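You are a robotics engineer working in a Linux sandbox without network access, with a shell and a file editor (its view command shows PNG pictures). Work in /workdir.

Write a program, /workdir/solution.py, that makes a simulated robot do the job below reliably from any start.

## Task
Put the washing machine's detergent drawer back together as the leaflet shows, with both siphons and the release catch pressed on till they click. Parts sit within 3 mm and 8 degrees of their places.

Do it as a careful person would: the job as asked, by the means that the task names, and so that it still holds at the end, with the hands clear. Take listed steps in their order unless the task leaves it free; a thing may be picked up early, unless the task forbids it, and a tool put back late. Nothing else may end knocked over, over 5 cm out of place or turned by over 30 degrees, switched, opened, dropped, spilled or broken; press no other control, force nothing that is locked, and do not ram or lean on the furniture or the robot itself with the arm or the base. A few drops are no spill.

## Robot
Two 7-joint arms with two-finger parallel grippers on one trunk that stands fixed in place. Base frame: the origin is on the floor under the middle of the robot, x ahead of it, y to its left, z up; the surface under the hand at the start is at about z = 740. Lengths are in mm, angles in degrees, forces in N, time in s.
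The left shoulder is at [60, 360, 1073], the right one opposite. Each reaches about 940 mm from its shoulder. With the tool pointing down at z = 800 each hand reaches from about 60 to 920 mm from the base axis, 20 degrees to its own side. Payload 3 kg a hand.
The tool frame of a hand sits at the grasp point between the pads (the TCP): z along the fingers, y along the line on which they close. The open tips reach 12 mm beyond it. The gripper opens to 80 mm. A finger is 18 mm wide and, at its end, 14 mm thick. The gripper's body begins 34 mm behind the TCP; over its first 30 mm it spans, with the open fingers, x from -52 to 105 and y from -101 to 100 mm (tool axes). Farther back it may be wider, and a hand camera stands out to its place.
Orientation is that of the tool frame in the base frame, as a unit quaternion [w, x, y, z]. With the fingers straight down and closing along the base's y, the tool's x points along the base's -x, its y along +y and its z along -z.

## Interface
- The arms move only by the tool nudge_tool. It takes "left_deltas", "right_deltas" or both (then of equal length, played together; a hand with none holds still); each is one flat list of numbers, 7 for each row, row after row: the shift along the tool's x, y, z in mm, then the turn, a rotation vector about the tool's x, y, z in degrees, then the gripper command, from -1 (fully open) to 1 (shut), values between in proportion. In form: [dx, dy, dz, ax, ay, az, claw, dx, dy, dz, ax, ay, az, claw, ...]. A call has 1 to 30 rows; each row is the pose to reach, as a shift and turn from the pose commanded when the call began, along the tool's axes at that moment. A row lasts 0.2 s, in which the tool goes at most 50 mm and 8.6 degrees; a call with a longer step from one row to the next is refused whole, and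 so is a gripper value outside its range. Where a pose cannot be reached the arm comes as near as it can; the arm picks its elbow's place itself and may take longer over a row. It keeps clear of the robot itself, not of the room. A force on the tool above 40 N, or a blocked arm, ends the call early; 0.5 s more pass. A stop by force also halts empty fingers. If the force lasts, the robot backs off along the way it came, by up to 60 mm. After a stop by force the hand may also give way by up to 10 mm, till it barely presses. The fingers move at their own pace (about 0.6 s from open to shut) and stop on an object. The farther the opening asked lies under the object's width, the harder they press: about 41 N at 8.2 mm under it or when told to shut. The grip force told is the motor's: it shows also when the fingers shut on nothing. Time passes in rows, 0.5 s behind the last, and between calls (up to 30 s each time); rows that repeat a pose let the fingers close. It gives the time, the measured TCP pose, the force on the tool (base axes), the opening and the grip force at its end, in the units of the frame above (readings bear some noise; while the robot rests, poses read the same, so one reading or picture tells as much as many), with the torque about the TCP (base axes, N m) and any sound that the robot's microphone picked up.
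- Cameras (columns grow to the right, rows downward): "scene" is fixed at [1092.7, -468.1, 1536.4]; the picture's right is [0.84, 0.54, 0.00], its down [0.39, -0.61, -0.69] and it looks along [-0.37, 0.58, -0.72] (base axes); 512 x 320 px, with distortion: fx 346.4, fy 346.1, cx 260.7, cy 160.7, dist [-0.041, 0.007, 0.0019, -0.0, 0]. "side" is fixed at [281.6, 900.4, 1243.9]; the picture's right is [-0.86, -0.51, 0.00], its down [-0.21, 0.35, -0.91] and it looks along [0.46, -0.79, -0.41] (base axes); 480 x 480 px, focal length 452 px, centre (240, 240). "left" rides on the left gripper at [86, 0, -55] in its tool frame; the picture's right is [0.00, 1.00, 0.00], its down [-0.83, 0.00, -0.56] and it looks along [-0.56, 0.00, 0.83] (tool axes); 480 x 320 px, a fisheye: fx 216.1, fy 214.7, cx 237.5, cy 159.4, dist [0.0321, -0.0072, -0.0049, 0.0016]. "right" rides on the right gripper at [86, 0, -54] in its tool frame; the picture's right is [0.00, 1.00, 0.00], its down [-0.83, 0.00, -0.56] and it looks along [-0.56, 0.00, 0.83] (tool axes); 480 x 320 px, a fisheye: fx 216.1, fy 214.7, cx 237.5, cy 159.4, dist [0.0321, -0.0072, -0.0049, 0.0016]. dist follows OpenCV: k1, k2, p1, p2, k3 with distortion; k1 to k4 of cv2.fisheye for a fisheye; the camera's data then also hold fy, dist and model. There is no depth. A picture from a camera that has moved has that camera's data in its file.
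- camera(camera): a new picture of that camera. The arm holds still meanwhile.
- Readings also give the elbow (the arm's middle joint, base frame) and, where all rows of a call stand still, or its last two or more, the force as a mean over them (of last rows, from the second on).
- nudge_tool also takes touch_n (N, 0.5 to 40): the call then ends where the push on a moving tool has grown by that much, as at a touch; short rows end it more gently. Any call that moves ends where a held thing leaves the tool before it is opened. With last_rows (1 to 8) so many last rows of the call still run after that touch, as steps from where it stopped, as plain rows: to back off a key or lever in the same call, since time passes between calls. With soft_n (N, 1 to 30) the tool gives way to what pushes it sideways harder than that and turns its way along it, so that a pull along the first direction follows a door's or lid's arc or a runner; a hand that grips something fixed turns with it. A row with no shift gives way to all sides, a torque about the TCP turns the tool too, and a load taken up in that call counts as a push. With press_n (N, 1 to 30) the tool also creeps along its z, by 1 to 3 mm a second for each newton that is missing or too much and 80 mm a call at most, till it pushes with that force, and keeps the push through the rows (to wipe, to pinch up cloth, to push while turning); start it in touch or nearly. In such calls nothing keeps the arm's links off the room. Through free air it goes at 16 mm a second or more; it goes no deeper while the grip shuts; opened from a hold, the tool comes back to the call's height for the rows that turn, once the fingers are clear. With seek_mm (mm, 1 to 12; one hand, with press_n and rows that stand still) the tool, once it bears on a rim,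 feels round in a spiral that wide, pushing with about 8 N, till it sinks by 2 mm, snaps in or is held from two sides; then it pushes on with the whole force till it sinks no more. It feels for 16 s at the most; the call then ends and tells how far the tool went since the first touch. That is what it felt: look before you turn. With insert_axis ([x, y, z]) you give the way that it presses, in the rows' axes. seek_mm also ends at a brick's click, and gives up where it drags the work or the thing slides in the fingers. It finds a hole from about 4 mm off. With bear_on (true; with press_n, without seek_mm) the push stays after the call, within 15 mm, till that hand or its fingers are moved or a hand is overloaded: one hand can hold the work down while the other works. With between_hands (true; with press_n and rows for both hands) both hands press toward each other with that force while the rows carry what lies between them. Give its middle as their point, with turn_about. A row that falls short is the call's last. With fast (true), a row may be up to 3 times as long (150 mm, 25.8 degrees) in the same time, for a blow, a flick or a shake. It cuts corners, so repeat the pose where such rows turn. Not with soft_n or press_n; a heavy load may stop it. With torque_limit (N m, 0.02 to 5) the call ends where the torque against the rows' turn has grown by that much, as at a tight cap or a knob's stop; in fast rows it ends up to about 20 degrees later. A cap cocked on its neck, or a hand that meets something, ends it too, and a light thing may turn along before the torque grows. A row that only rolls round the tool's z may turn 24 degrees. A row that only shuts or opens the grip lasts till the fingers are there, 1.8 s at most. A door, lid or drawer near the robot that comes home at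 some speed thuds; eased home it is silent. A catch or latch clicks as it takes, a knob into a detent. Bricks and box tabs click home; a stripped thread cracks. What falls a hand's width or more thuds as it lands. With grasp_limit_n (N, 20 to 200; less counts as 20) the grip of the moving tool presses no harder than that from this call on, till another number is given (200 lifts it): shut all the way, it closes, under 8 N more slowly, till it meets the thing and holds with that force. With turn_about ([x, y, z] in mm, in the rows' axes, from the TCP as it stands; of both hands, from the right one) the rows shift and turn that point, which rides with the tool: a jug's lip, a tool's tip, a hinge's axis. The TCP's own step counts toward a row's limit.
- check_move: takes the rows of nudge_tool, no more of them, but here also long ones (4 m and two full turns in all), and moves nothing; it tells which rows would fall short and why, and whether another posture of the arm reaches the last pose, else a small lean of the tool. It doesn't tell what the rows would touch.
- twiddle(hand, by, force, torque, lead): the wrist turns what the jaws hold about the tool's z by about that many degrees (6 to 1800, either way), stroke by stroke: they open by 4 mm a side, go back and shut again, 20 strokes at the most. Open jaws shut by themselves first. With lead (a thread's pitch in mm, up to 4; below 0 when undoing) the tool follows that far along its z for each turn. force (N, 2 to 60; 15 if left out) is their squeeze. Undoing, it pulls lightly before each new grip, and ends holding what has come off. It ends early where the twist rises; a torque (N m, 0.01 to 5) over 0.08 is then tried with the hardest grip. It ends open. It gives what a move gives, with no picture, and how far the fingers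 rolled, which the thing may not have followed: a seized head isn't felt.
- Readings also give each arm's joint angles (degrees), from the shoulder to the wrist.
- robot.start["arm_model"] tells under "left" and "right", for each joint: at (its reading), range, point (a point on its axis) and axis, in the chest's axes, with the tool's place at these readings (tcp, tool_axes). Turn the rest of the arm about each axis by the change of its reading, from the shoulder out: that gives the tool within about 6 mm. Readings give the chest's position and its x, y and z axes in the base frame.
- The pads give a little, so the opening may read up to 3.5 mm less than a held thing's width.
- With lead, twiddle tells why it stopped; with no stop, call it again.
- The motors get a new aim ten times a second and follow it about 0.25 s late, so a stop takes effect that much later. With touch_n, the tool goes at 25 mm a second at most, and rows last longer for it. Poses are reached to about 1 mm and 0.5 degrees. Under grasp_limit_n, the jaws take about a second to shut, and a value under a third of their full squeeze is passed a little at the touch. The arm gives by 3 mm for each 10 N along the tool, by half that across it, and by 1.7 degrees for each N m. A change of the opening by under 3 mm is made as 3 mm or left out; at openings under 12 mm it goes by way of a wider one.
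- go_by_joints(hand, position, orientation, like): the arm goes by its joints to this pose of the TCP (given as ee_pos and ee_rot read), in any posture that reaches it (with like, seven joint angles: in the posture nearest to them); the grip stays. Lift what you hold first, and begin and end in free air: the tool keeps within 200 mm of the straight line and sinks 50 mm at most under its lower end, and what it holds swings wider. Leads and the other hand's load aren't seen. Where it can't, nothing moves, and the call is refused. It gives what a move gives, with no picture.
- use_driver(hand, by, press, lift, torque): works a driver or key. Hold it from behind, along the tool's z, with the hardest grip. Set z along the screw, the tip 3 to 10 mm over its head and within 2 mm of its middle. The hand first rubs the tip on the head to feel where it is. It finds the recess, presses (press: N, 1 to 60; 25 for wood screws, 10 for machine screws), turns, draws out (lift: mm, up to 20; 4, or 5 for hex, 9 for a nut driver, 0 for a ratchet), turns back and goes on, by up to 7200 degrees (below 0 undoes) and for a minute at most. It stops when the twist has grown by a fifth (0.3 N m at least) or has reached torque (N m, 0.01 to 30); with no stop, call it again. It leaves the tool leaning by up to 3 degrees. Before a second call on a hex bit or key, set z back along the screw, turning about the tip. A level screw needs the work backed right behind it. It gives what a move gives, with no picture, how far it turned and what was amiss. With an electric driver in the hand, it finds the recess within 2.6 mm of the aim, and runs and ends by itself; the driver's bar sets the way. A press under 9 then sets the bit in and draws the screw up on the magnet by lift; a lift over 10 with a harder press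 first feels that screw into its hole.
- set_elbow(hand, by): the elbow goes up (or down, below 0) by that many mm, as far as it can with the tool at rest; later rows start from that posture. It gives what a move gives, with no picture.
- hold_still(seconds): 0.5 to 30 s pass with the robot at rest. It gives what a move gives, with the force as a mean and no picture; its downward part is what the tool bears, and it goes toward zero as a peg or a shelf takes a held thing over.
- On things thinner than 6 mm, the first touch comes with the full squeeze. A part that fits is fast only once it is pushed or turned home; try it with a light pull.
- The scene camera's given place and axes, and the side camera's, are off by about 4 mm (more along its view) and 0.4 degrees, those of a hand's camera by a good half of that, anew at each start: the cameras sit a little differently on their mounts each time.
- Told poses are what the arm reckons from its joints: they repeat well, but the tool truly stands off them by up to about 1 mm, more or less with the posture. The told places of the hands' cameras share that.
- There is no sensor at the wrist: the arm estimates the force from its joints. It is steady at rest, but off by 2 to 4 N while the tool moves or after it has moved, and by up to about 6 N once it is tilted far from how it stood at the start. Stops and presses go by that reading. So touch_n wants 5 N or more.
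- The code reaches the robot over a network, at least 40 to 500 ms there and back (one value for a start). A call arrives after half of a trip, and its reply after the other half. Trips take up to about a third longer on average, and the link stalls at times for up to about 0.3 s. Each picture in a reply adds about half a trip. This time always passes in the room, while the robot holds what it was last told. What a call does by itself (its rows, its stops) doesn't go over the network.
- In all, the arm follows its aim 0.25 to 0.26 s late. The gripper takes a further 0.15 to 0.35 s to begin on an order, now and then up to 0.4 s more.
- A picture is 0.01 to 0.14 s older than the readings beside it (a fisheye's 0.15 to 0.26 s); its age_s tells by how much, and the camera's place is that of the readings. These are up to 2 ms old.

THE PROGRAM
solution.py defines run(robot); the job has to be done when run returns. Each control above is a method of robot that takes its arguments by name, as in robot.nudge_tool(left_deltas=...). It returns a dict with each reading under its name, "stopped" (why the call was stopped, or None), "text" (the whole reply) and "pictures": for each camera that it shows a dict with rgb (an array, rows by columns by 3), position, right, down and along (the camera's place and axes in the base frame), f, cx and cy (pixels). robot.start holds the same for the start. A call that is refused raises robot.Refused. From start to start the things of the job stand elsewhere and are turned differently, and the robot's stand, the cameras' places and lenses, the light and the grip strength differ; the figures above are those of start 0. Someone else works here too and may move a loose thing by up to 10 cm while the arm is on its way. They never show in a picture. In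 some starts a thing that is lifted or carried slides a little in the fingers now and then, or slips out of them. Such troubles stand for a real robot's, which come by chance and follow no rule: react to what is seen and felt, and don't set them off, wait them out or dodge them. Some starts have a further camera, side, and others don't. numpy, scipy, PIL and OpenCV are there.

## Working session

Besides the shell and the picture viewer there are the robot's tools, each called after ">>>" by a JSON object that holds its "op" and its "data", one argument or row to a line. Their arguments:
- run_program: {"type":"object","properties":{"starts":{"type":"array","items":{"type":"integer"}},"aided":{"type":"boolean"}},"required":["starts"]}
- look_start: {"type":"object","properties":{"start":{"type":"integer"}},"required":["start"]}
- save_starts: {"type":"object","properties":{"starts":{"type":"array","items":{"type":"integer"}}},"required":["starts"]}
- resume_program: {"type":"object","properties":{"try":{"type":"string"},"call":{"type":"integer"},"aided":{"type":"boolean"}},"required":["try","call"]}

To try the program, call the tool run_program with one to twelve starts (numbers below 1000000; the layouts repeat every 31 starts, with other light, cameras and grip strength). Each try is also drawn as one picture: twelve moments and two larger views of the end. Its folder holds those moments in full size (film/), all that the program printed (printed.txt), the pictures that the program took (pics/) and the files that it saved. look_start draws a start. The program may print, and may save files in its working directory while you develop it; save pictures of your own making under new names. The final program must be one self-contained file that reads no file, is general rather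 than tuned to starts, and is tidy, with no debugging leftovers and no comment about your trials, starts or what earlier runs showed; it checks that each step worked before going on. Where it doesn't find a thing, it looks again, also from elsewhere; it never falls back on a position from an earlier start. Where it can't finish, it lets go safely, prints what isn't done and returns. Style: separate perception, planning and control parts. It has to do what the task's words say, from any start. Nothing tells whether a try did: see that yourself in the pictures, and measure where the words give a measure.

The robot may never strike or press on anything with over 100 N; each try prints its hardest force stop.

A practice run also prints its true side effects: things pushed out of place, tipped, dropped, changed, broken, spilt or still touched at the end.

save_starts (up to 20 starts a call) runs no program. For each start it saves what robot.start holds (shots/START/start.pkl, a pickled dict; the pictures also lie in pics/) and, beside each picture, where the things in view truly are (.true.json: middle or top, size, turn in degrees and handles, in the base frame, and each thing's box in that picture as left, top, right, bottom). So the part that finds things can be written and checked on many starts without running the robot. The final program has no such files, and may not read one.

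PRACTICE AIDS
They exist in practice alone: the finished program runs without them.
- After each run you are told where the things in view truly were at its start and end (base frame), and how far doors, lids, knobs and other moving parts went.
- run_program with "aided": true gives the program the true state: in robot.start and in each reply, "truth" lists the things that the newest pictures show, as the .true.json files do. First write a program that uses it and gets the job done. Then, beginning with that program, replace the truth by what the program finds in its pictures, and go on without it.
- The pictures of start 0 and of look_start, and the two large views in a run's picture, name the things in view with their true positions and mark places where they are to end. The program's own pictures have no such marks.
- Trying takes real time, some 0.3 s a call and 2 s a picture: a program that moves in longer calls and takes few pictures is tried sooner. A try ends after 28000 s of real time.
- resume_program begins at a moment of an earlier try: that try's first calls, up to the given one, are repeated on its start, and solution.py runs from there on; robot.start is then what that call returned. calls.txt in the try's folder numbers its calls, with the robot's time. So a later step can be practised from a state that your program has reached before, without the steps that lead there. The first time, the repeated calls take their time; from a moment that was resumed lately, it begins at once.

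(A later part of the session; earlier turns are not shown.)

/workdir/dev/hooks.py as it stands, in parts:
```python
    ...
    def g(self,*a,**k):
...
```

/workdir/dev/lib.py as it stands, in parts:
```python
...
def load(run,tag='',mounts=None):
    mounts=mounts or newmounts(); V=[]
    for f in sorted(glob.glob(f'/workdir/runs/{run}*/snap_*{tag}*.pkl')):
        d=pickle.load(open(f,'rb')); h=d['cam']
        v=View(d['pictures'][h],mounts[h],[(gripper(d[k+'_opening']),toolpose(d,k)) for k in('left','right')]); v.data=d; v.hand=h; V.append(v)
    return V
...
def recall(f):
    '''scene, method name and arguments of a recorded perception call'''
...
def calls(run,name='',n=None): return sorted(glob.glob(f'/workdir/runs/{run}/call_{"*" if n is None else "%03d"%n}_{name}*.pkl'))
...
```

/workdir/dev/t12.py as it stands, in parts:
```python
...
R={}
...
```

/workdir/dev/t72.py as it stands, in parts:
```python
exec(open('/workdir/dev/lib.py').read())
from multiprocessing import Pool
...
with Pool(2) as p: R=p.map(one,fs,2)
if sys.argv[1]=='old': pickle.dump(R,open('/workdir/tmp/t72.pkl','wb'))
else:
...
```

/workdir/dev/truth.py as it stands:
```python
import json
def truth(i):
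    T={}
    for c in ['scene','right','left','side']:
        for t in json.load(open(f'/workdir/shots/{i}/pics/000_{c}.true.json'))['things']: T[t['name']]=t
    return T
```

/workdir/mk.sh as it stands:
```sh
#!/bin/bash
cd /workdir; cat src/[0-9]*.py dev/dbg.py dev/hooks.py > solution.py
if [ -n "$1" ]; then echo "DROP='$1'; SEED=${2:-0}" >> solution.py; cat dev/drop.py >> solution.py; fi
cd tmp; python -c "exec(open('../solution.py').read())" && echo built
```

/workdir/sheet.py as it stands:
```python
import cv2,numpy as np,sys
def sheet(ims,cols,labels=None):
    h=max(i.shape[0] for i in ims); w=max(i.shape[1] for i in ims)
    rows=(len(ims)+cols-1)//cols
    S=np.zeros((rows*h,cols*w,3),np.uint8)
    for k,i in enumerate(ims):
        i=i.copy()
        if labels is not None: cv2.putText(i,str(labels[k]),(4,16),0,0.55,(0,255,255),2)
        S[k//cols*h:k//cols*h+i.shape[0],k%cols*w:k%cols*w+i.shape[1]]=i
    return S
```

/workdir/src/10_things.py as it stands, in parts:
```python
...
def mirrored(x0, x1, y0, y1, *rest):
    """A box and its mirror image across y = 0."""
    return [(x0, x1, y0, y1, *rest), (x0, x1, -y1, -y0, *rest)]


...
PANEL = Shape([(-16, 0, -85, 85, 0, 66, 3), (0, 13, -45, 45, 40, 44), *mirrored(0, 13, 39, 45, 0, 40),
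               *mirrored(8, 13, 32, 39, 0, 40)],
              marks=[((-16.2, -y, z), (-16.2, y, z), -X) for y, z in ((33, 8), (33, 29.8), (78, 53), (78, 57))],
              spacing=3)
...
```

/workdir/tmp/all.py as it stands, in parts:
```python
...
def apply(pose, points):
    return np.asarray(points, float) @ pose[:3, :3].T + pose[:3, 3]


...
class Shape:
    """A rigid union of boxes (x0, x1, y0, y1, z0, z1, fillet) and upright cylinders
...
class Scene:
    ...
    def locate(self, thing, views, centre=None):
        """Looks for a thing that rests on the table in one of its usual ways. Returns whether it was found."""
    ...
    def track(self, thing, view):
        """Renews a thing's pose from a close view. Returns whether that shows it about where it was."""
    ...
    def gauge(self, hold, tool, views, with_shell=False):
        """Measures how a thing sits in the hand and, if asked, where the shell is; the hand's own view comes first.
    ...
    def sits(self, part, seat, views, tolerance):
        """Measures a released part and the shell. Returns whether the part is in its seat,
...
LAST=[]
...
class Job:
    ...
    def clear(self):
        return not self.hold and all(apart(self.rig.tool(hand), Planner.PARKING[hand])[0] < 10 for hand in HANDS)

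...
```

```bash
cd /workdir && cat src/10_things.py && diff -r src src_bak_ctx7 | head -200
```

```text
# ======================================================================================
# The things of the job
# ======================================================================================

HANDS = ("left", "right")
WIDEST = 80.0
TABLE = 740.0
DOWN = turn(Y, 180)
HALF_TURN = turn(Z, 180)


def opposite(hand):
    return HANDS[1 - HANDS.index(hand)]


def mirrored(x0, x1, y0, y1, *rest):
    """A box and its mirror image across y = 0."""
    return [(x0, x1, y0, y1, *rest), (x0, x1, -y1, -y0, *rest)]


def guide(x, y):
    """The four ribs that guide a plate across the channel with its middle at y."""
    return [(x + dx - 1.9, x + dx + 1.9, y + dy - 2.5, y + dy + 2.5, 3, 38.5)
            for dx in (-4.7, 4.7) for dy in (-20.5, 20.5)]


SHELL = Shape(
    [(-120, 120, -75, 75, 0, 3), (-120, -117, -75, 75, 3, 40), *mirrored(-117, 120, 72, 75, 3, 40),
     *mirrored(-117, 120, 23, 26, 3, 40), (-30, -27, -23, 23, 3, 40), (60, 63, -23, 23, 3, 40),
     (-46, -43, 26, 72, 3, 40), (117, 120, -72, 72, 3, 10), *guide(0, -49), *guide(85, 49),
     (85, 103, -4, 4, 3, 40), (-126, -120, -30, 30, 0, 40), (-132, -126, -38, 38, 0, 40)],
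    [(-73.5, 0, 5, 3, 28), (16.5, 0, 5, 3, 28), (-73.5, 0, 15, 3, 4), (16.5, 0, 15, 3, 4)], spacing=4)
SIPHON = Shape(cylinders=[(0, 0, 9.5, 0, 29, 5.5, 0, 2)], spacing=1.5)
COVER = Shape([(-88.5, 88.5, -26, 26, 7, 9), *mirrored(-86, -2.7, 20, 22, 0, 7), *mirrored(2.7, 86, 20, 22, 0, 7)],
              [(x, 0, 15.5, 9, 20, 0, 11.5) for x in (-45, 45)], spacing=3)
CATCH = Shape([(-19, 19, -13, 13, 14, 22, 2), (-13, 13, -8, 8, 0, 14)], spacing=1.5)
PLATE = Shape([(-2, 2, -22.5, 22.5, 0, 43), (-6, 6, -16, 16, 43, 57, 1.5)], spacing=2)
BASKET = Shape([(-34.5, 34.5, -22, 22, 0, 2), *mirrored(-34.5, 34.5, 19.5, 22, 2, 34),
                (-34.5, -32, -19.5, 19.5, 2, 34), (32, 34.5, -19.5, 19.5, 2, 34), (-1.5, 1.5, -19.5, 19.5, 2, 41),
                (-6, 6, -16, 16, 41, 55, 1.5)], spacing=2)
PANEL = Shape([(-16, 0, -85, 85, 0, 66, 3), (0, 13, -45, 45, 40, 44), *mirrored(0, 13, 39, 45, 0, 40),
               *mirrored(8, 13, 32, 39, 0, 40)],
              marks=[((-16.2, -y, z), (-16.2, y, z), -X) for y, z in ((33, 8), (33, 29.8), (78, 53), (78, 57))],
              spacing=3)
BLOCK = Shape([(-60, 60, -30, 30, 0, 6), *[(x - 4, x + 4, -30, 30, 6, 20) for x in (-42, -28, 28, 42)]], spacing=3)
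SLOT_FLOOR = 6.0
SLOTS = [shift(x, 0, SLOT_FLOOR) for x in (-35, 35)]
DRAWER = Shape([(-150, 120, -85, 85, 0, 66)])
WALL = Shape([(-500, 1500, -50, 50, 0, 2000)])
DISC = Shape(cylinders=[(0, 0, 15, 0, 0.3)])
LEAFLET_FOOT = Shape([(0, 280, -212, 212, 0, 1)])
LEAFLET_FACE = Shape([(-0.5, 0.5, -210, 210, 0, 297)], spacing=6)
LEAFLET_BOARD = Shape([(-3, 30, -215, 215, 0, 302)])
LEAFLET_LEAN = turn(Y, 30)

# The edges of a fully open finger and of the gripper's body that the hand's own camera shows, in the tool's frame.
FINGER_EDGES = np.array([((7.8, 49.7, -3.6), (7.8, 49.7, 9.4)), ((7.8, 54.9, -3.6), (7.8, 54.9, 9.4)),
                         ((7.8, 42, 10.1), (7.8, 54, 10.1)), ((7.8, 56.9, -6.15), (7.8, 66, -19.65)),
                         ((7.8, 49.25, -6.65), (7.8, 57.8, -19.65)), ((7.8, 67.2, -22.6), (7.8, 67.2, -30.6)),
                         ((5.8, 48.7, -5.05), (-9.2, 48.7, -5.05)), ((19.8, 1, -36), (19.8, 60, -36))])
OPEN_FINGERS = Shape([(0, 1, 0, 1, -100, -99)], spacing=1.5,
                     marks=[(*ends, unit(X - Z)) for side in (1, -1) for ends in FINGER_EDGES * (1, side, 1)])
FINGER_BOXES = 6
PLAY = 5.5


def gripper(opening, travel=0.0):
    """The hand in its tool frame, fingers first; each finger is thickened by the travel that it may make outward."""
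    inner, outer = opening / 2, opening / 2 + travel
    return Shape([*mirrored(-9, 9, inner, outer + 14, -5, 12), *mirrored(-10, 10, inner + 8, outer + 20, -14, -5),
                  *mirrored(-11, 11, inner + 11, outer + 26, -34, -14), (-21, 21, -103, 103, -100, -34),
                  (-52, -21, -17, 17, -84, -43), (73, 97, -15, 15, -80, -48), (97, 106, -15, 15, -83, -58),
                  (21, 73, -5, 5, -97, -65), (-68, 46, -78, 46, -155, -100), (-48, 48, -48, 48, -250, -155)])


def hand_blocks(tools, widths):
    """The room that the hand takes at each tool pose while it closes on a thing of that width, or lets it go."""
    shape = gripper(2, PLAY - 1)
    centres = (shape.low + shape.high) / 2
    outward = Y * np.sign(centres[:, 1:2]) * (np.arange(len(centres)) < FINGER_BOXES)[:, None]
    return Blocks.at(tools, centres + outward * np.reshape(widths, (-1, 1, 1)) / 2, (shape.high - shape.low) / 2)


@dataclass
class Grasps:
    """Tool poses in a thing's frame, with the width between the pads and a cost for each."""
    tools: np.ndarray
    widths: np.ndarray
    costs: np.ndarray

    @staticmethod
    def around(shape, pinches):
        """All ways to lay the pads on the pinches (point, closing axis, width, cost) with the hand off the shape."""
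        rows = []
        for point, axis, width, cost in pinches:
            forward = X if axis is Z else -Z
            for sign, angle, depth in itertools.product((1, -1), range(0, 360, 10), (3.5, 6, 8.2, 9.6)):
                axes = np.column_stack([np.cross(sign * axis, forward), sign * axis, forward])
                tool = frame(axes, point) @ turn(Y, angle) @ shift(0, 0, -depth)
                rows.append((tool, width, cost + 0.04 * (depth - 3.5) ** 2))
        tools, widths, costs = map(np.array, zip(*rows))
        free = hand_blocks(tools, widths).gaps(shape.blocks(np.eye(4)), 2).min(1) > 0.6
        return Grasps(tools[free], widths[free], costs[free])


class Thing:
    """Something on the table.

    downs are the directions in its own frame that may point down while it rests, and it looks the same
    after a turn by 360 / fold about its z. A part also has pinches, a seat in the shell's frame,
    and the height over that seat at which it enters its guides. Not every part stands safely on its own.
    Where there is a reversal, it leads to a pose that looks much alike; facing is the evidence against that pose."""

    def __init__(self, name, shape, tint, downs=(-Z,), fold=1, pinches=(), seat=None, entry=0.0,
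                 clicks=False, stands=True, reversal=None):
        self.name, self.shape, self.tint, self.fold = name, shape, tint, fold
        self.entry, self.clicks, self.stands, self.reversal = entry, clicks, stands, reversal
        self.seat = seat and shift(seat)
        self.twins = [turn(Z, 360 * k / fold) for k in range(fold)]
        self.rests = [self._resting(unit(down)) for down in downs]
        self.grasps = Grasps.around(shape, pinches) if pinches else None
        self.pose, self.facing = None, 0.0

    def _resting(self, down):
        """Its pose on a level plane, with its middle over the origin."""
        pose = tipping(down)
        middle = apply(pose, self.shape.middle)
        return shift(-middle[0], -middle[1], -apply(pose, self.shape.corners)[:, 2].min()) @ pose

    @property
    def middle(self):
        return apply(self.pose, self.shape.middle)


def siphon(colour, x):
    pinches = [((0, 0, z), Y, 19, cost) for z, cost in ((5.5, 2), (14.5, 0.2), (19, 0), (23.5, 0.4))]
    pinches.append(((0, 0, 14.5), Z, 29, 3))
    return Thing(f"{colour} siphon", SIPHON, colour, (X, -Z, Z), 8, pinches, (x, 0, 4), 24, clicks=True,
                 reversal=shift(0, 0, 29) @ turn(Y, 180))


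def plate(name, tint, seat):
    pinches = [((0, 0, 50), X, 12, 0), ((0, 0, 50), Y, 32, 2), ((-3.8, 0, 55), Y, 32, 2.5), ((0, 0, 28.5), Z, 57, 6)]
    pinches += [((-1.5, 0, z), Y, 45, 4) for z in (21, 36)]
    pinches += [((0, y, z), X, 4, 4) for y in (-17, 0, 17) for z in (6, 30)]
    return Thing(name, PLATE, tint, (-Z, (1, 0, -0.093)), 2, pinches, seat, 36.3, stands=False)


def catalogue():
    """The shell, the parts in the leaflet's order, the plates' block and the leaflet."""
    walls = [((x, y, 33), Y, 3, 1 + abs(x) / 60) for x in (-95, -58, 40) for y in (-24.5, 24.5)]
    walls += [((x, y, 33), Y, 3, 8) for x in (-22, 30) for y in (-73.5, 73.5)]
    shell = Thing("shell", SHELL, "pale", pinches=[((-28.5, 0, 33), X, 3, 0), ((61.5, 0, 33), X, 3, 1.5), *walls])
    cups = [((45, 0, 16), axis, 31, 0) for axis in circle(8)[:4]]
    cover = Thing("cover", COVER, "sky", (-Z, Z), 2, [*cups, *(((x, 0, 8), Y, 52, 3 + x / 30) for x in (0, 40, 75))],
                  (-28.5, 0, 33.8), 6.2)
    catch = Thing("release catch", CATCH, "warm", (-Z, Z, (0, 1, -0.3), (1, 0, -0.35)), 2,
                  [((0, 0, 19.4), Y, 26, 0), ((0, 0, 20), X, 38, 1), ((0, 0, 16.5), Y, 26, 1), ((0, 0, 16.5), X, 38, 2),
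                   ((0, 0, 4), Y, 16, 2), ((0, 0, 4), X, 26, 2), ((0, 0, 11), Z, 22, 3)], (94, 0, 28), 12, clicks=True)
    basket = Thing("basket", BASKET, "warm", (-Z, X, Y, (21, 0, 28.5)), 2,
                   [((0, 0, 47), X, 12, 0), ((0, 0, 50), Y, 32, 1), ((0, 0, 22), Y, 44, 3), ((25, 0, 17), Y, 44, 4),
                    ((0, 0, 17), X, 69, 5), ((0, 0, 27.5), Z, 55, 5), ((33.25, 0, 28), X, 2.5, 4),
                    ((17, 20.75, 28), Y, 2.5, 4), ((17, -20.75, 28), Y, 2.5, 4)], (-81.5, 49, 3.7), 36.3)
    faces = [((-8, y, 55), X, 18, abs(y) / 20) for y in (-60, -30, 0, 30, 60)]
    ribs = [((10, y, z), Y, 13, 4) for y in (-38.5, 38.5) for z in (14, 28)]
    edges = [((-8, y, 33), Z, 66, 4 + abs(y) / 20) for y in (-60, 0, 60)]
    panel = Thing("front panel", PANEL, "pale", (-Z, -X, X), 1, [*faces, *ribs, *edges], (-133.7, 0, 1), 39)
    parts = [siphon("blue", -73.5), siphon("green", 16.5), cover, catch, plate("sieve", "pale", (85, 49, 3.7)),
             plate("gate", "purple", (0, -49, 3.7)), basket, panel]
    return shell, parts, Thing("block", BLOCK, "wood", fold=2), Thing("leaflet", LEAFLET_FOOT, "pale")


diff -r src/10_things.py src_bak_ctx7/10_things.py
43,44c43
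<               marks=[((-16.2, -y, z), (-16.2, y, z), -X) for y, z in ((33, 8), (33, 29.8), (78, 53), (78, 57))],
<               spacing=3)
---
>               marks=[((-16.5, -35, z), (-16.5, 35, z), -X) for z in (10, 31)], spacing=3)
diff -r src/25_search.py src_bak_ctx7/25_search.py
155,170d154
< def climb(body, views, others, steps):
<     """The body, or a clearly better fit a few small steps away; edges that run side by side make for false fits."""
<     steps, best = np.array(steps, float), body
<     for _ in range(5):
<         rivals = [Unknown(best.pivot @ twist(step), np.maximum(1.5 * steps, body.sigma), body.tail, body.shape)
<                   for step in (*np.diag(steps), *np.diag(-steps)) if step.any()]
<         for rival in rivals:
<             fit([rival], views, others, spans=(3, 2, 1.5, 1.5))
<         rival = max(rivals, key=lambda rival: rival.quality)
<         if rival.quality < best.quality + 0.012:
<             break
<         best = rival
<     LAST.append(("climb", body.quality, best.quality))
<     return best if best.quality > body.quality + 0.03 + 0.7 / np.sqrt(body.count + 5) else body
< 
< 
diff -r src/27_scene.py src_bak_ctx7/27_scene.py
1,6d0
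< def alike(thing, pose, distance, angle):
<     """Whether a thing is within that distance and angle of a pose."""
<     middle = shift(thing.shape.middle)
<     return bool(np.all(np.less(apart(pose @ middle, thing.pose @ middle), (distance, angle))))
< 
< 
156,157c150,151
<     def gauge(self, hold, tool, views, with_shell=False):
<         """Measures how a thing sits in the hand and, if asked, where the shell is; the hand's own view comes first.
---
>     def gauge(self, hold, tool, views):
>         """Measures how a thing sits in the hand from the hand's view and, given a second view, where the shell is.
160c154
<         thing = hold.thing
---
>         thing, with_shell = hold.thing, len(views) > 1
169c163
<         def attempt(side, drop, swing, swivel=0, sigma=(4, 0.3, 4, 2, 4.5, 2), spans=(6, 5, 4, 3, 2, 1.5)):
---
>         def attempt(side, drop, swing, sigma=(4, 0.3, 4, 2, 4.5, 2), spans=(6, 5, 4, 3, 2, 1.5)):
171c165
<             slid = shift(side * np.cross(Y, down) + drop * down) @ turn(Y, swing) @ turn(hold.grasp[:3, 2], swivel)
---
>             slid = shift(side * np.cross(Y, down) + drop * down) @ turn(Y, swing)
175c169
<         merit, held = attempt(0, 0, 0, 0, (1, 0.3, 1, 0.5, 1.5, 0.5), (3.5, 3, 2, 1.5))
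---
>         merit, held = attempt(0, 0, 0, (1, 0.3, 1, 0.5, 1.5, 0.5), (3.5, 3, 2, 1.5))
178,181d171
<         if thing.shape is COVER and merit < 0.5:
<             # Held by a round cup, it may also swivel.
<             attempts += [attempt(side, drop, 0, swivel, spans=(4, 3, 2, 1.5))
<                          for side, drop, swivel in itertools.product((-2, 2), (0, 3, 6), range(-9, 10, 2))]
184,186c174
<         if best > merit + 0.02 + 1 / len(views) / np.sqrt(held.count + 5):
<             held = slid
<         bodies.insert(0, climb(held, views, around, (2, 0, 2, 1.5, 3, 1.5)) if cameras else held)
---
>         bodies.insert(0, slid if best > merit + 0.02 + 1 / len(views) / np.sqrt(held.count + 5) else held)
200,202c188,189
<     def sits(self, part, seat, views, tolerance):
<         """Measures a released part and the shell. Returns whether the part is in its seat,
<         or None if the views don't show it clearly near there."""
---
>     def misfit(self, part, seat, views):
>         """How far a released part is from its seat, in mm and degrees; None if the views don't show it near there."""
204,206c191,192
<         cameras, around = [view.own for view in views[1:]], [*others, (part.shape, self.shell.pose @ seat)]
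<         fit([shell], views, around, spans=(6, 4, 3, 2), cameras=cameras)
<         shell = climb(shell, views, around, (2.5, 2.5, 0, 0, 0, 1.5))
---
>         cameras = [view.own for view in views[1:]]
>         fit([shell], views, [*others, (part.shape, self.shell.pose @ seat)], spans=(6, 4, 3, 2), cameras=cameras)
212,215d197
<         # Parts that are pale like the shell, or small, show less clearly.
<         quality, contrast = (0.27, -np.inf) if part.tint == "pale" or part.clicks else (0.42, 0.65)
<         if body.quality < quality:
<             body = climb(body, views, [*others, (SHELL, shell.pose)], (2.5, 2.5, 2.5, 2, 2, 2.5))
219c201
<         if body.quality < quality or shell.quality < least_quality(SHELL):
---
>         if min(body.quality, shell.quality) < 0.25:
222,224d203
<         LAST.append(appraise(part, body.pose, views, self.backdrop(part)).contrast)
<         if appraise(part, body.pose, views, self.backdrop(part)).contrast < contrast:
<             return None
226,227c205
<         LAST.append(apart(shell.pose @ seat @ shift(part.shape.middle), body.pose @ shift(part.shape.middle)))
<         return alike(part, shell.pose @ seat, tolerance, np.degrees(3.5 / part.shape.radius))
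---
>         return apart(shell.pose @ seat @ shift(part.shape.middle), body.pose @ shift(part.shape.middle))
diff -r src/40_planner.py src_bak_ctx7/40_planner.py
3c3
<     """A thing in a hand: grasp is its pose in the tool's frame; with no chances left to pass it on, it is put aside."""
---
>     """A thing in a hand: grasp is its pose in the tool's frame; with no chances left to insert it, it is put aside."""
diff -r src/60_job.py src_bak_ctx7/60_job.py
0a1,6
> def alike(thing, pose, distance, angle):
>     """Whether a thing is within that distance and angle of a pose."""
>     middle = shift(thing.shape.middle)
>     return np.all(np.less(apart(pose @ middle, thing.pose @ middle), (distance, angle)))
> 
> 
10c16
<         self.hold, self.last_seen, self.trouble, self.reviewed = None, {}, None, False
---
>         self.hold, self.last_seen, self.trouble = None, {}, None
82,84d87
<     def both_views(self, hand):
<         return [self.rig.look(hand), self.rig.look(opposite(hand))]
< 
236d238
<         giver.chances -= 1
238a241,243
>         self.scene.gauge(giver, rig.tool(giver.hand), [rig.look(giver.hand)])
>         if not alike(part, pose, 12, 12):
>             raise Setback(f"the {part.name} has slid in the fingers")
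239a245
>         self.move(taker.hand, [[part.pose @ tool @ shift(0, 0, -25)]], 60)
241,244d246
<             self.scene.gauge(giver, rig.tool(giver.hand), self.both_views(giver.hand))
<             if not alike(part, pose, 15, 15):
<                 raise Setback(f"the {part.name} has slid in the fingers")
<             self.move(taker.hand, [[part.pose @ tool @ back], [part.pose @ tool @ shift(0, 0, -25)]], 60)
281c283
<         if not scene.gauge(hold, rig.tool(hold.hand), self.both_views(hold.hand), with_shell=True):
---
>         if not scene.gauge(hold, rig.tool(hold.hand), [rig.look(hold.hand), rig.look(opposite(hold.hand))]):
348,356c350,353
<         self.verify(part, seat, self.both_views(hand), felt)
<         self.park(opposite(hand))
< 
<     def verify(self, part, seat, views, felt=True):
<         """Notes whether a released part is fitted: by its click, or else by the views and, in doubt, closer ones."""
<         scene = self.scene
<         seen = scene.sits(part, seat, views, 2.8 if felt else 2)
<         if felt and not (seen or part.clicks):
<             seen = scene.sits(part, seat, self.look_around(part.middle, 25, (200, 260), (42, 56, 70), 2), 2.8)
---
>         misfit = scene.misfit(part, seat, [rig.look(hand), rig.look(opposite(hand))])
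>         if misfit is None and felt and not part.clicks:
>             misfit = scene.misfit(part, seat, self.look_around(part.middle, 25, (200, 260), (42, 56, 70), 2))
>         seen = misfit and misfit[0] < (4 if felt else 2) and misfit[1] < 6
360,363c357,359
<         else:
<             scene.seated.pop(part, None)
<             if seen is None:
<                 self.lose(part)
---
>         elif misfit is None:
>             self.lose(part)
>         self.park(opposite(hand))
386,398d381
<     def assemble(self):
<         """Fits the missing parts in their order. Returns whether all are fitted."""
<         scene = self.scene
<         return all(self.persist(lambda: self.advance(part), lambda: part in scene.seated) for part in scene.parts)
< 
<     def review(self):
<         """Looks the finished drawer over, since a part that doesn't click may have come out of its seat."""
<         views = self.look_around(self.scene.shell.middle, 100, (270, 330), (50, 62), 3)
<         for part, seat in list(self.scene.seated.items()):
<             if not part.clicks:
<                 self.verify(part, seat, views)
<         self.reviewed = True
< 
428,430c411,413
<             if self.assemble():
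<                 self.persist(self.review, lambda: self.reviewed, 2)
<                 self.assemble()
---
>             for part in scene.parts:
>                 if not self.persist(lambda: self.advance(part), lambda: part in scene.seated):
>                     break
```

```bash
cd /workdir && cat > dev/t73.py <<'E'
exec(open('/workdir/dev/lib.py').read())
from multiprocessing import Pool
if sys.argv[1]=='old':
    OLD=Shape([(-16, 0, -85, 85, 0, 66, 3), (0, 13, -45, 45, 40, 44), *mirrored(0, 13, 39, 45, 0, 40),*mirrored(8, 13, 32, 39, 0, 40)],marks=[((-16.5, -35, z), (-16.5, 35, z), -X) for z in (10, 31)], spacing=3)
    PANEL.__dict__.update(OLD.__dict__)
def one(f):
  try:
    sc,name,a=recall(f); LAST.clear()
    if name=='track':
        r=sc.track(*a); return name,r,[g for g in LAST if isinstance(g,Guess)][0].edges,a[0].pose
    if name=='locate':
        r=sc.locate(*a); return name,r,max([g.edges for g in LAST if isinstance(g,Guess)]+[0]),a[0].pose
    if name=='gauge':
        r=sc.gauge(*a[:3],with_shell=len(a[2])>1); return name+str(len(a[2])),r,LAST[-1][0][0],a[0].thing.pose
    r=sc.sits(*a); return name,r,[x for x in LAST if isinstance(x,list)][1][0][0],a[0].pose
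  except Exception as e:
    return 'err',repr(e),0,None
def mine(f):
    c=pickle.load(open(f,'rb')); return any(isinstance(x,str) and x=='front panel' for x in c['args'][0][1:3])
fs=[f for n in ('track','locate','gauge','sits') for f in calls('025_*',n) if mine(f)]
print(len(fs),flush=True)
with Pool(2) as p: R=p.map(one,fs,2)
if sys.argv[1]=='old': pickle.dump(R,open('/workdir/tmp/t72.pkl','wb'))
else:
    O=pickle.load(open('/workdir/tmp/t72.pkl','rb'))
    for n in sorted({r[0] for r in R}):
        k=[i for i,r in enumerate(R) if r[0]==n]
        print(n,len(k),'old',np.percentile([O[i][2] for i in k],[0,50,100]),'new',np.percentile([R[i][2] for i in k],[0,50,100]))
        for i in k:
            d=np.linalg.norm(apply(O[i][3],PANEL.corners)-apply(R[i][3],PANEL.corners),axis=1).max() if O[i][3] is not None and R[i][3] is not None else -1
            if O[i][1]!=R[i][1] or d>2.5 or d<0: print('   ',fs[i][14:46],O[i][1],R[i][1],round(O[i][2],2),round(R[i][2],2),round(d,1))
E
nproc; time python dev/t73.py old && time python dev/t73.py new
```

```text
2
105
105
gauge1 13 old [0.44 0.47 0.51] new [0.32 0.34 0.81]
    025_start238/call_118_gauge_119. True True 0.46 0.81 18.5
gauge2 22 old [0.43 0.54 0.61] new [0.49 0.56 0.61]
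locate 12 old [0.47 0.57 0.61] new [0.42 0.56 0.64]
    025_start232/call_009_locate_014 True True 0.54 0.42 2.7
sits 24 old [0.43 0.52 0.6 ] new [0.43 0.53 0.62]
track 34 old [0.21 0.51 0.65] new [0.17 0.51 0.84]
real	1m7.238s
user	2m6.816s
sys	0m1.074s

real	1m9.512s
user	2m11.741s
sys	0m0.898s
```

```bash
cd /workdir && ./mk.sh "front panel" 3
```

```text
built
```

>>> {"op": "run_program", "data": {
  "starts": [238,301,302,303,304,305,306,307],
  "aided": true
}}

```text
start 238: the program ran to its end; ended at 1177 s after 595 calls; force stops 0; side effects: none; picture: runs/026_start238/film.png
truly, at the start (base frame, mm): detergent drawer shell middle [608.0, -42.0, 760.0], turned -82.0 degrees; liquid gate middle [845.0, -174.0, 774.0], turned -95.0 degrees; fluff sieve middle [838.0, -244.0, 774.0], turned -95.0 degrees; tab basket middle [553.0, -285.0, 767.0], turned 35.0 degrees; siphon cover middle [822.0, 274.0, 750.0], turned 87.0 degrees; front panel middle [734.0, 429.0, 773.0], turned -179.0 degrees; blue siphon middle [764.0, 123.0, 749.0], turned -177.0 degrees; green siphon middle [696.0, -357.0, 749.0], turned -87.0 degrees; release catch middle [641.0, -231.0, 751.0], turned 63.0 degrees; slotted block middle [842.0, -209.0, 750.0], turned -95.0 degrees
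truly, at the end (base frame, mm): detergent drawer shell middle [609.0, -41.0, 760.0], turned -83.0 degrees; liquid gate middle [562.0, -53.0, 773.0], turned 97.0 degrees; fluff sieve middle [670.0, -125.0, 772.0], turned -83.0 degrees; tab basket middle [649.0, 41.0, 771.0], turned -83.0 degrees; siphon cover middle [607.0, -18.0, 784.0], turned -83.0 degrees; front panel middle [594.0, 88.0, 774.0], turned -83.0 degrees; blue siphon middle [601.0, 26.0, 759.0], turned -60.0 degrees; green siphon middle [612.0, -63.0, 759.0], turned -105.0 degrees; release catch middle [622.0, -140.0, 779.0], turned 96.0 degrees
The drawer is put together.

start 301: the program ran to its end; ended at 844 s after 497 calls; force stops 0; side effects: none; picture: runs/026_start301/film.png
truly, at the start (base frame, mm): detergent drawer shell middle [762.0, -36.0, 760.0], turned -74.0 degrees; liquid gate middle [810.0, -245.0, 774.0], turned -91.0 degrees; fluff sieve middle [808.0, -315.0, 774.0], turned -91.0 degrees; tab basket middle [528.0, -238.0, 767.0], turned -62.0 degrees; siphon cover middle [649.0, 229.0, 750.0], turned 106.0 degrees; front panel middle [718.0, 408.0, 773.0], turned 119.0 degrees; blue siphon middle [797.0, 183.0, 749.0], turned -71.0 degrees; green siphon middle [628.0, -332.0, 749.0], turned 111.0 degrees; release catch middle [598.0, 63.0, 751.0], turned -121.0 degrees; slotted block middle [809.0, -280.0, 750.0], turned -91.0 degrees
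truly, at the end (base frame, mm): detergent drawer shell middle [460.0, -34.0, 760.0], turned -90.0 degrees; liquid gate middle [411.0, -40.0, 772.0], turned 91.0 degrees; fluff sieve middle [510.0, -124.0, 772.0], turned -90.0 degrees; tab basket middle [508.0, 43.0, 771.0], turned 90.0 degrees; siphon cover middle [459.0, -11.0, 784.0], turned 90.0 degrees; front panel middle [459.0, 97.0, 774.0], turned -90.0 degrees; blue siphon middle [459.0, 34.0, 759.0], turned 0.0 degrees; green siphon middle [460.0, -56.0, 759.0], turned -89.0 degrees; release catch middle [461.0, -134.0, 779.0], turned -90.0 degrees
The drawer is put together.

start 302: the program ran to its end; ended at 896 s after 511 calls; force stops 0; side effects: none; picture: runs/026_start302/film.png
truly, at the start (base frame, mm): detergent drawer shell middle [584.0, 2.0, 760.0], turned -127.0 degrees; liquid gate middle [784.0, -198.0, 774.0], turned -91.0 degrees; fluff sieve middle [782.0, -268.0, 774.0], turned -91.0 degrees; tab basket middle [569.0, -211.0, 767.0], turned 7.0 degrees; siphon cover middle [779.0, 169.0, 750.0], turned 87.0 degrees; front panel middle [654.0, 488.0, 773.0], turned 43.0 degrees; blue siphon middle [688.0, 233.0, 749.0], turned 161.0 degrees; green siphon middle [796.0, -30.0, 749.0], turned 176.0 degrees; release catch middle [901.0, -172.0, 751.0], turned -95.0 degrees; slotted block middle [783.0, -233.0, 750.0], turned -91.0 degrees
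truly, at the end (base frame, mm): detergent drawer shell middle [525.0, 3.0, 760.0], turned -156.0 degrees; liquid gate middle [500.0, 46.0, 772.0], turned 24.0 degrees; fluff sieve middle [462.0, -78.0, 772.0], turned 24.0 degrees; tab basket middle [614.0, -12.0, 771.0], turned 24.0 degrees; siphon cover middle [546.0, 12.0, 784.0], turned 24.0 degrees; front panel middle [645.0, 55.0, 774.0], turned -156.0 degrees; blue siphon middle [587.0, 30.0, 759.0], turned 135.0 degrees; green siphon middle [505.0, -6.0, 759.0], turned 48.0 degrees; release catch middle [434.0, -37.0, 779.0], turned 24.0 degrees
The drawer is put together.

start 303: the program ran to its end; ended at 996 s after 527 calls; force stops 0; side effects: none; picture: runs/026_start303/film.png
truly, at the start (base frame, mm): detergent drawer shell middle [743.0, 29.0, 760.0], turned -98.0 degrees; liquid gate middle [731.0, -208.0, 774.0], turned -124.0 degrees; fluff sieve middle [693.0, -266.0, 774.0], turned -124.0 degrees; tab basket middle [892.0, -207.0, 767.0], turned -166.0 degrees; siphon cover middle [838.0, 311.0, 750.0], turned -105.0 degrees; front panel middle [831.0, 504.0, 773.0], turned -178.0 degrees; blue siphon middle [867.0, -18.0, 749.0], turned 134.0 degrees; green siphon middle [613.0, 69.0, 749.0], turned -110.0 degrees; release catch middle [731.0, -420.0, 751.0], turned 45.0 degrees; slotted block middle [712.0, -237.0, 750.0], turned -124.0 degrees
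truly, at the end (base frame, mm): detergent drawer shell middle [502.0, -133.0, 760.0], turned -112.0 degrees; liquid gate middle [455.0, -120.0, 772.0], turned 68.0 degrees; fluff sieve middle [513.0, -235.0, 772.0], turned -112.0 degrees; tab basket middle [577.0, -83.0, 771.0], turned 68.0 degrees; siphon cover middle [511.0, -112.0, 784.0], turned -112.0 degrees; front panel middle [551.0, -12.0, 774.0], turned -112.0 degrees; green siphon middle [494.0, -154.0, 759.0], turned 77.0 degrees; release catch middle [464.0, -225.0, 779.0], turned 68.0 degrees
The drawer is put together.

start 304: the program ran to its end; ended at 1126 s after 620 calls; force stops 1, the hardest at 51 N; side effects: none; picture: runs/026_start304/film.png
truly, at the start (base frame, mm): detergent drawer shell middle [716.0, -49.0, 760.0], turned 26.0 degrees; liquid gate middle [774.0, -334.0, 774.0], turned -79.0 degrees; fluff sieve middle [787.0, -402.0, 774.0], turned -79.0 degrees; tab basket middle [568.0, -250.0, 767.0], turned -78.0 degrees; siphon cover middle [754.0, 406.0, 750.0], turned -2.0 degrees; front panel middle [692.0, 215.0, 773.0], turned 175.0 degrees; blue siphon middle [784.0, 335.0, 749.0], turned 166.0 degrees; green siphon middle [568.0, -346.0, 749.0], turned 138.0 degrees; release catch middle [902.0, -264.0, 751.0], turned 23.0 degrees; slotted block middle [780.0, -368.0, 750.0], turned -79.0 degrees
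truly, at the end (base frame, mm): detergent drawer shell middle [604.0, 60.0, 760.0], turned -91.0 degrees; liquid gate middle [554.0, 55.0, 772.0], turned -91.0 degrees; fluff sieve middle [651.0, -32.0, 772.0], turned -91.0 degrees; tab basket middle [654.0, 134.0, 771.0], turned 89.0 degrees; siphon cover middle [604.0, 83.0, 784.0], turned -91.0 degrees; front panel middle [606.0, 190.0, 774.0], turned -91.0 degrees; blue siphon middle [605.0, 127.0, 759.0], turned 20.0 degrees; green siphon middle [603.0, 37.0, 759.0], turned -90.0 degrees; release catch middle [602.0, -40.0, 779.0], turned 89.0 degrees
GAVE UP release catch there is no clear way for the left hand
The drawer is put together.

start 305: the program ran to its end; ended at 1197 s after 551 calls; force stops 0; side effects: none; picture: runs/026_start305/film.png
truly, at the start (base frame, mm): detergent drawer shell middle [612.0, 48.0, 760.0], turned 90.0 degrees; liquid gate middle [780.0, -185.0, 774.0], turned -90.0 degrees; fluff sieve middle [780.0, -255.0, 774.0], turned -90.0 degrees; tab basket middle [769.0, -108.0, 767.0], turned -97.0 degrees; siphon cover middle [641.0, 254.0, 750.0], turned 7.0 degrees; front panel middle [570.0, 463.0, 773.0], turned -11.0 degrees; blue siphon middle [637.0, 364.0, 749.0], turned -67.0 degrees; green siphon middle [687.0, -152.0, 749.0], turned 177.0 degrees; release catch middle [851.0, -286.0, 751.0], turned -15.0 degrees; slotted block middle [780.0, -220.0, 750.0], turned -90.0 degrees
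truly, at the end (base frame, mm): detergent drawer shell middle [517.0, -5.0, 760.0], turned 74.0 degrees; liquid gate middle [566.0, -13.0, 772.0], turned 74.0 degrees; fluff sieve middle [495.0, 95.0, 772.0], turned 74.0 degrees; tab basket middle [451.0, -65.0, 771.0], turned 75.0 degrees; siphon cover middle [511.0, -26.0, 784.0], turned -105.0 degrees; front panel middle [482.0, -131.0, 774.0], turned 74.0 degrees; blue siphon middle [499.0, -71.0, 759.0], turned 52.0 degrees; green siphon middle [523.0, 16.0, 759.0], turned 97.0 degrees; release catch middle [544.0, 91.0, 779.0], turned 73.0 degrees
The drawer is put together.

start 306: the program ran to its end; ended at 1754 s after 879 calls; force stops 2, the hardest at 47 N; side effects: none; picture: runs/026_start306/film.png
truly, at the start (base frame, mm): detergent drawer shell middle [581.0, -17.0, 760.0], turned 169.0 degrees; liquid gate middle [865.0, -309.0, 774.0], turned -126.0 degrees; fluff sieve middle [824.0, -365.0, 774.0], turned -126.0 degrees; tab basket middle [859.0, -560.0, 767.0], turned 159.0 degrees; siphon cover middle [860.0, 380.0, 750.0], turned 117.0 degrees; front panel middle [557.0, 322.0, 773.0], turned 106.0 degrees; blue siphon middle [642.0, 242.0, 749.0], turned -88.0 degrees; green siphon middle [821.0, -115.0, 749.0], turned 141.0 degrees; release catch middle [626.0, -286.0, 751.0], turned -39.0 degrees; slotted block middle [845.0, -337.0, 750.0], turned -126.0 degrees
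truly, at the end (base frame, mm): detergent drawer shell middle [528.0, 13.0, 760.0], turned 94.0 degrees; liquid gate middle [566.0, -300.0, 745.0], turned 90.0 degrees; fluff sieve middle [577.0, 18.0, 760.0], turned -176.0 degrees; tab basket middle [859.0, -560.0, 767.0], turned 159.0 degrees; siphon cover middle [529.0, -10.0, 784.0], turned -86.0 degrees; front panel middle [557.0, 322.0, 773.0], turned 106.0 degrees; green siphon middle [527.0, 35.0, 759.0], turned -108.0 degrees; release catch middle [521.0, 113.0, 779.0], turned -86.0 degrees
GAVE UP sieve the sieve is not to be seen
GAVE UP gate there is no clear way for the left hand
GAVE UP basket there is no clear way for the left hand
GAVE UP front panel there is no clear way for the left hand
The drawer is put together.
The hands could not be taken away: there is no clear way for the left hand.

start 307: the program ran to its end; ended at 967 s after 499 calls; force stops 0; side effects: none; picture: runs/026_start307/film.png
truly, at the start (base frame, mm): detergent drawer shell middle [649.0, -91.0, 760.0], turned 85.0 degrees; liquid gate middle [792.0, -106.0, 774.0], turned -93.0 degrees; fluff sieve middle [788.0, -176.0, 774.0], turned -93.0 degrees; tab basket middle [884.0, -326.0, 767.0], turned 67.0 degrees; siphon cover middle [825.0, 375.0, 750.0], turned 63.0 degrees; front panel middle [549.0, 427.0, 773.0], turned 147.0 degrees; blue siphon middle [753.0, 208.0, 749.0], turned -121.0 degrees; green siphon middle [869.0, -37.0, 749.0], turned -137.0 degrees; release catch middle [483.0, -198.0, 751.0], turned -57.0 degrees; slotted block middle [790.0, -141.0, 750.0], turned -93.0 degrees
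truly, at the end (base frame, mm): detergent drawer shell middle [481.0, 73.0, 760.0], turned 100.0 degrees; liquid gate middle [528.0, 88.0, 772.0], turned -80.0 degrees; fluff sieve middle [417.0, 154.0, 772.0], turned 100.0 degrees; tab basket middle [444.0, -9.0, 771.0], turned -80.0 degrees; siphon cover middle [485.0, 51.0, 784.0], turned 100.0 degrees; front panel middle [503.0, -55.0, 774.0], turned 100.0 degrees; blue siphon middle [492.0, 7.0, 759.0], turned -103.0 degrees; green siphon middle [477.0, 95.0, 759.0], turned 34.0 degrees; release catch middle [463.0, 172.0, 779.0], turned -80.0 degrees
The drawer is put together.
```

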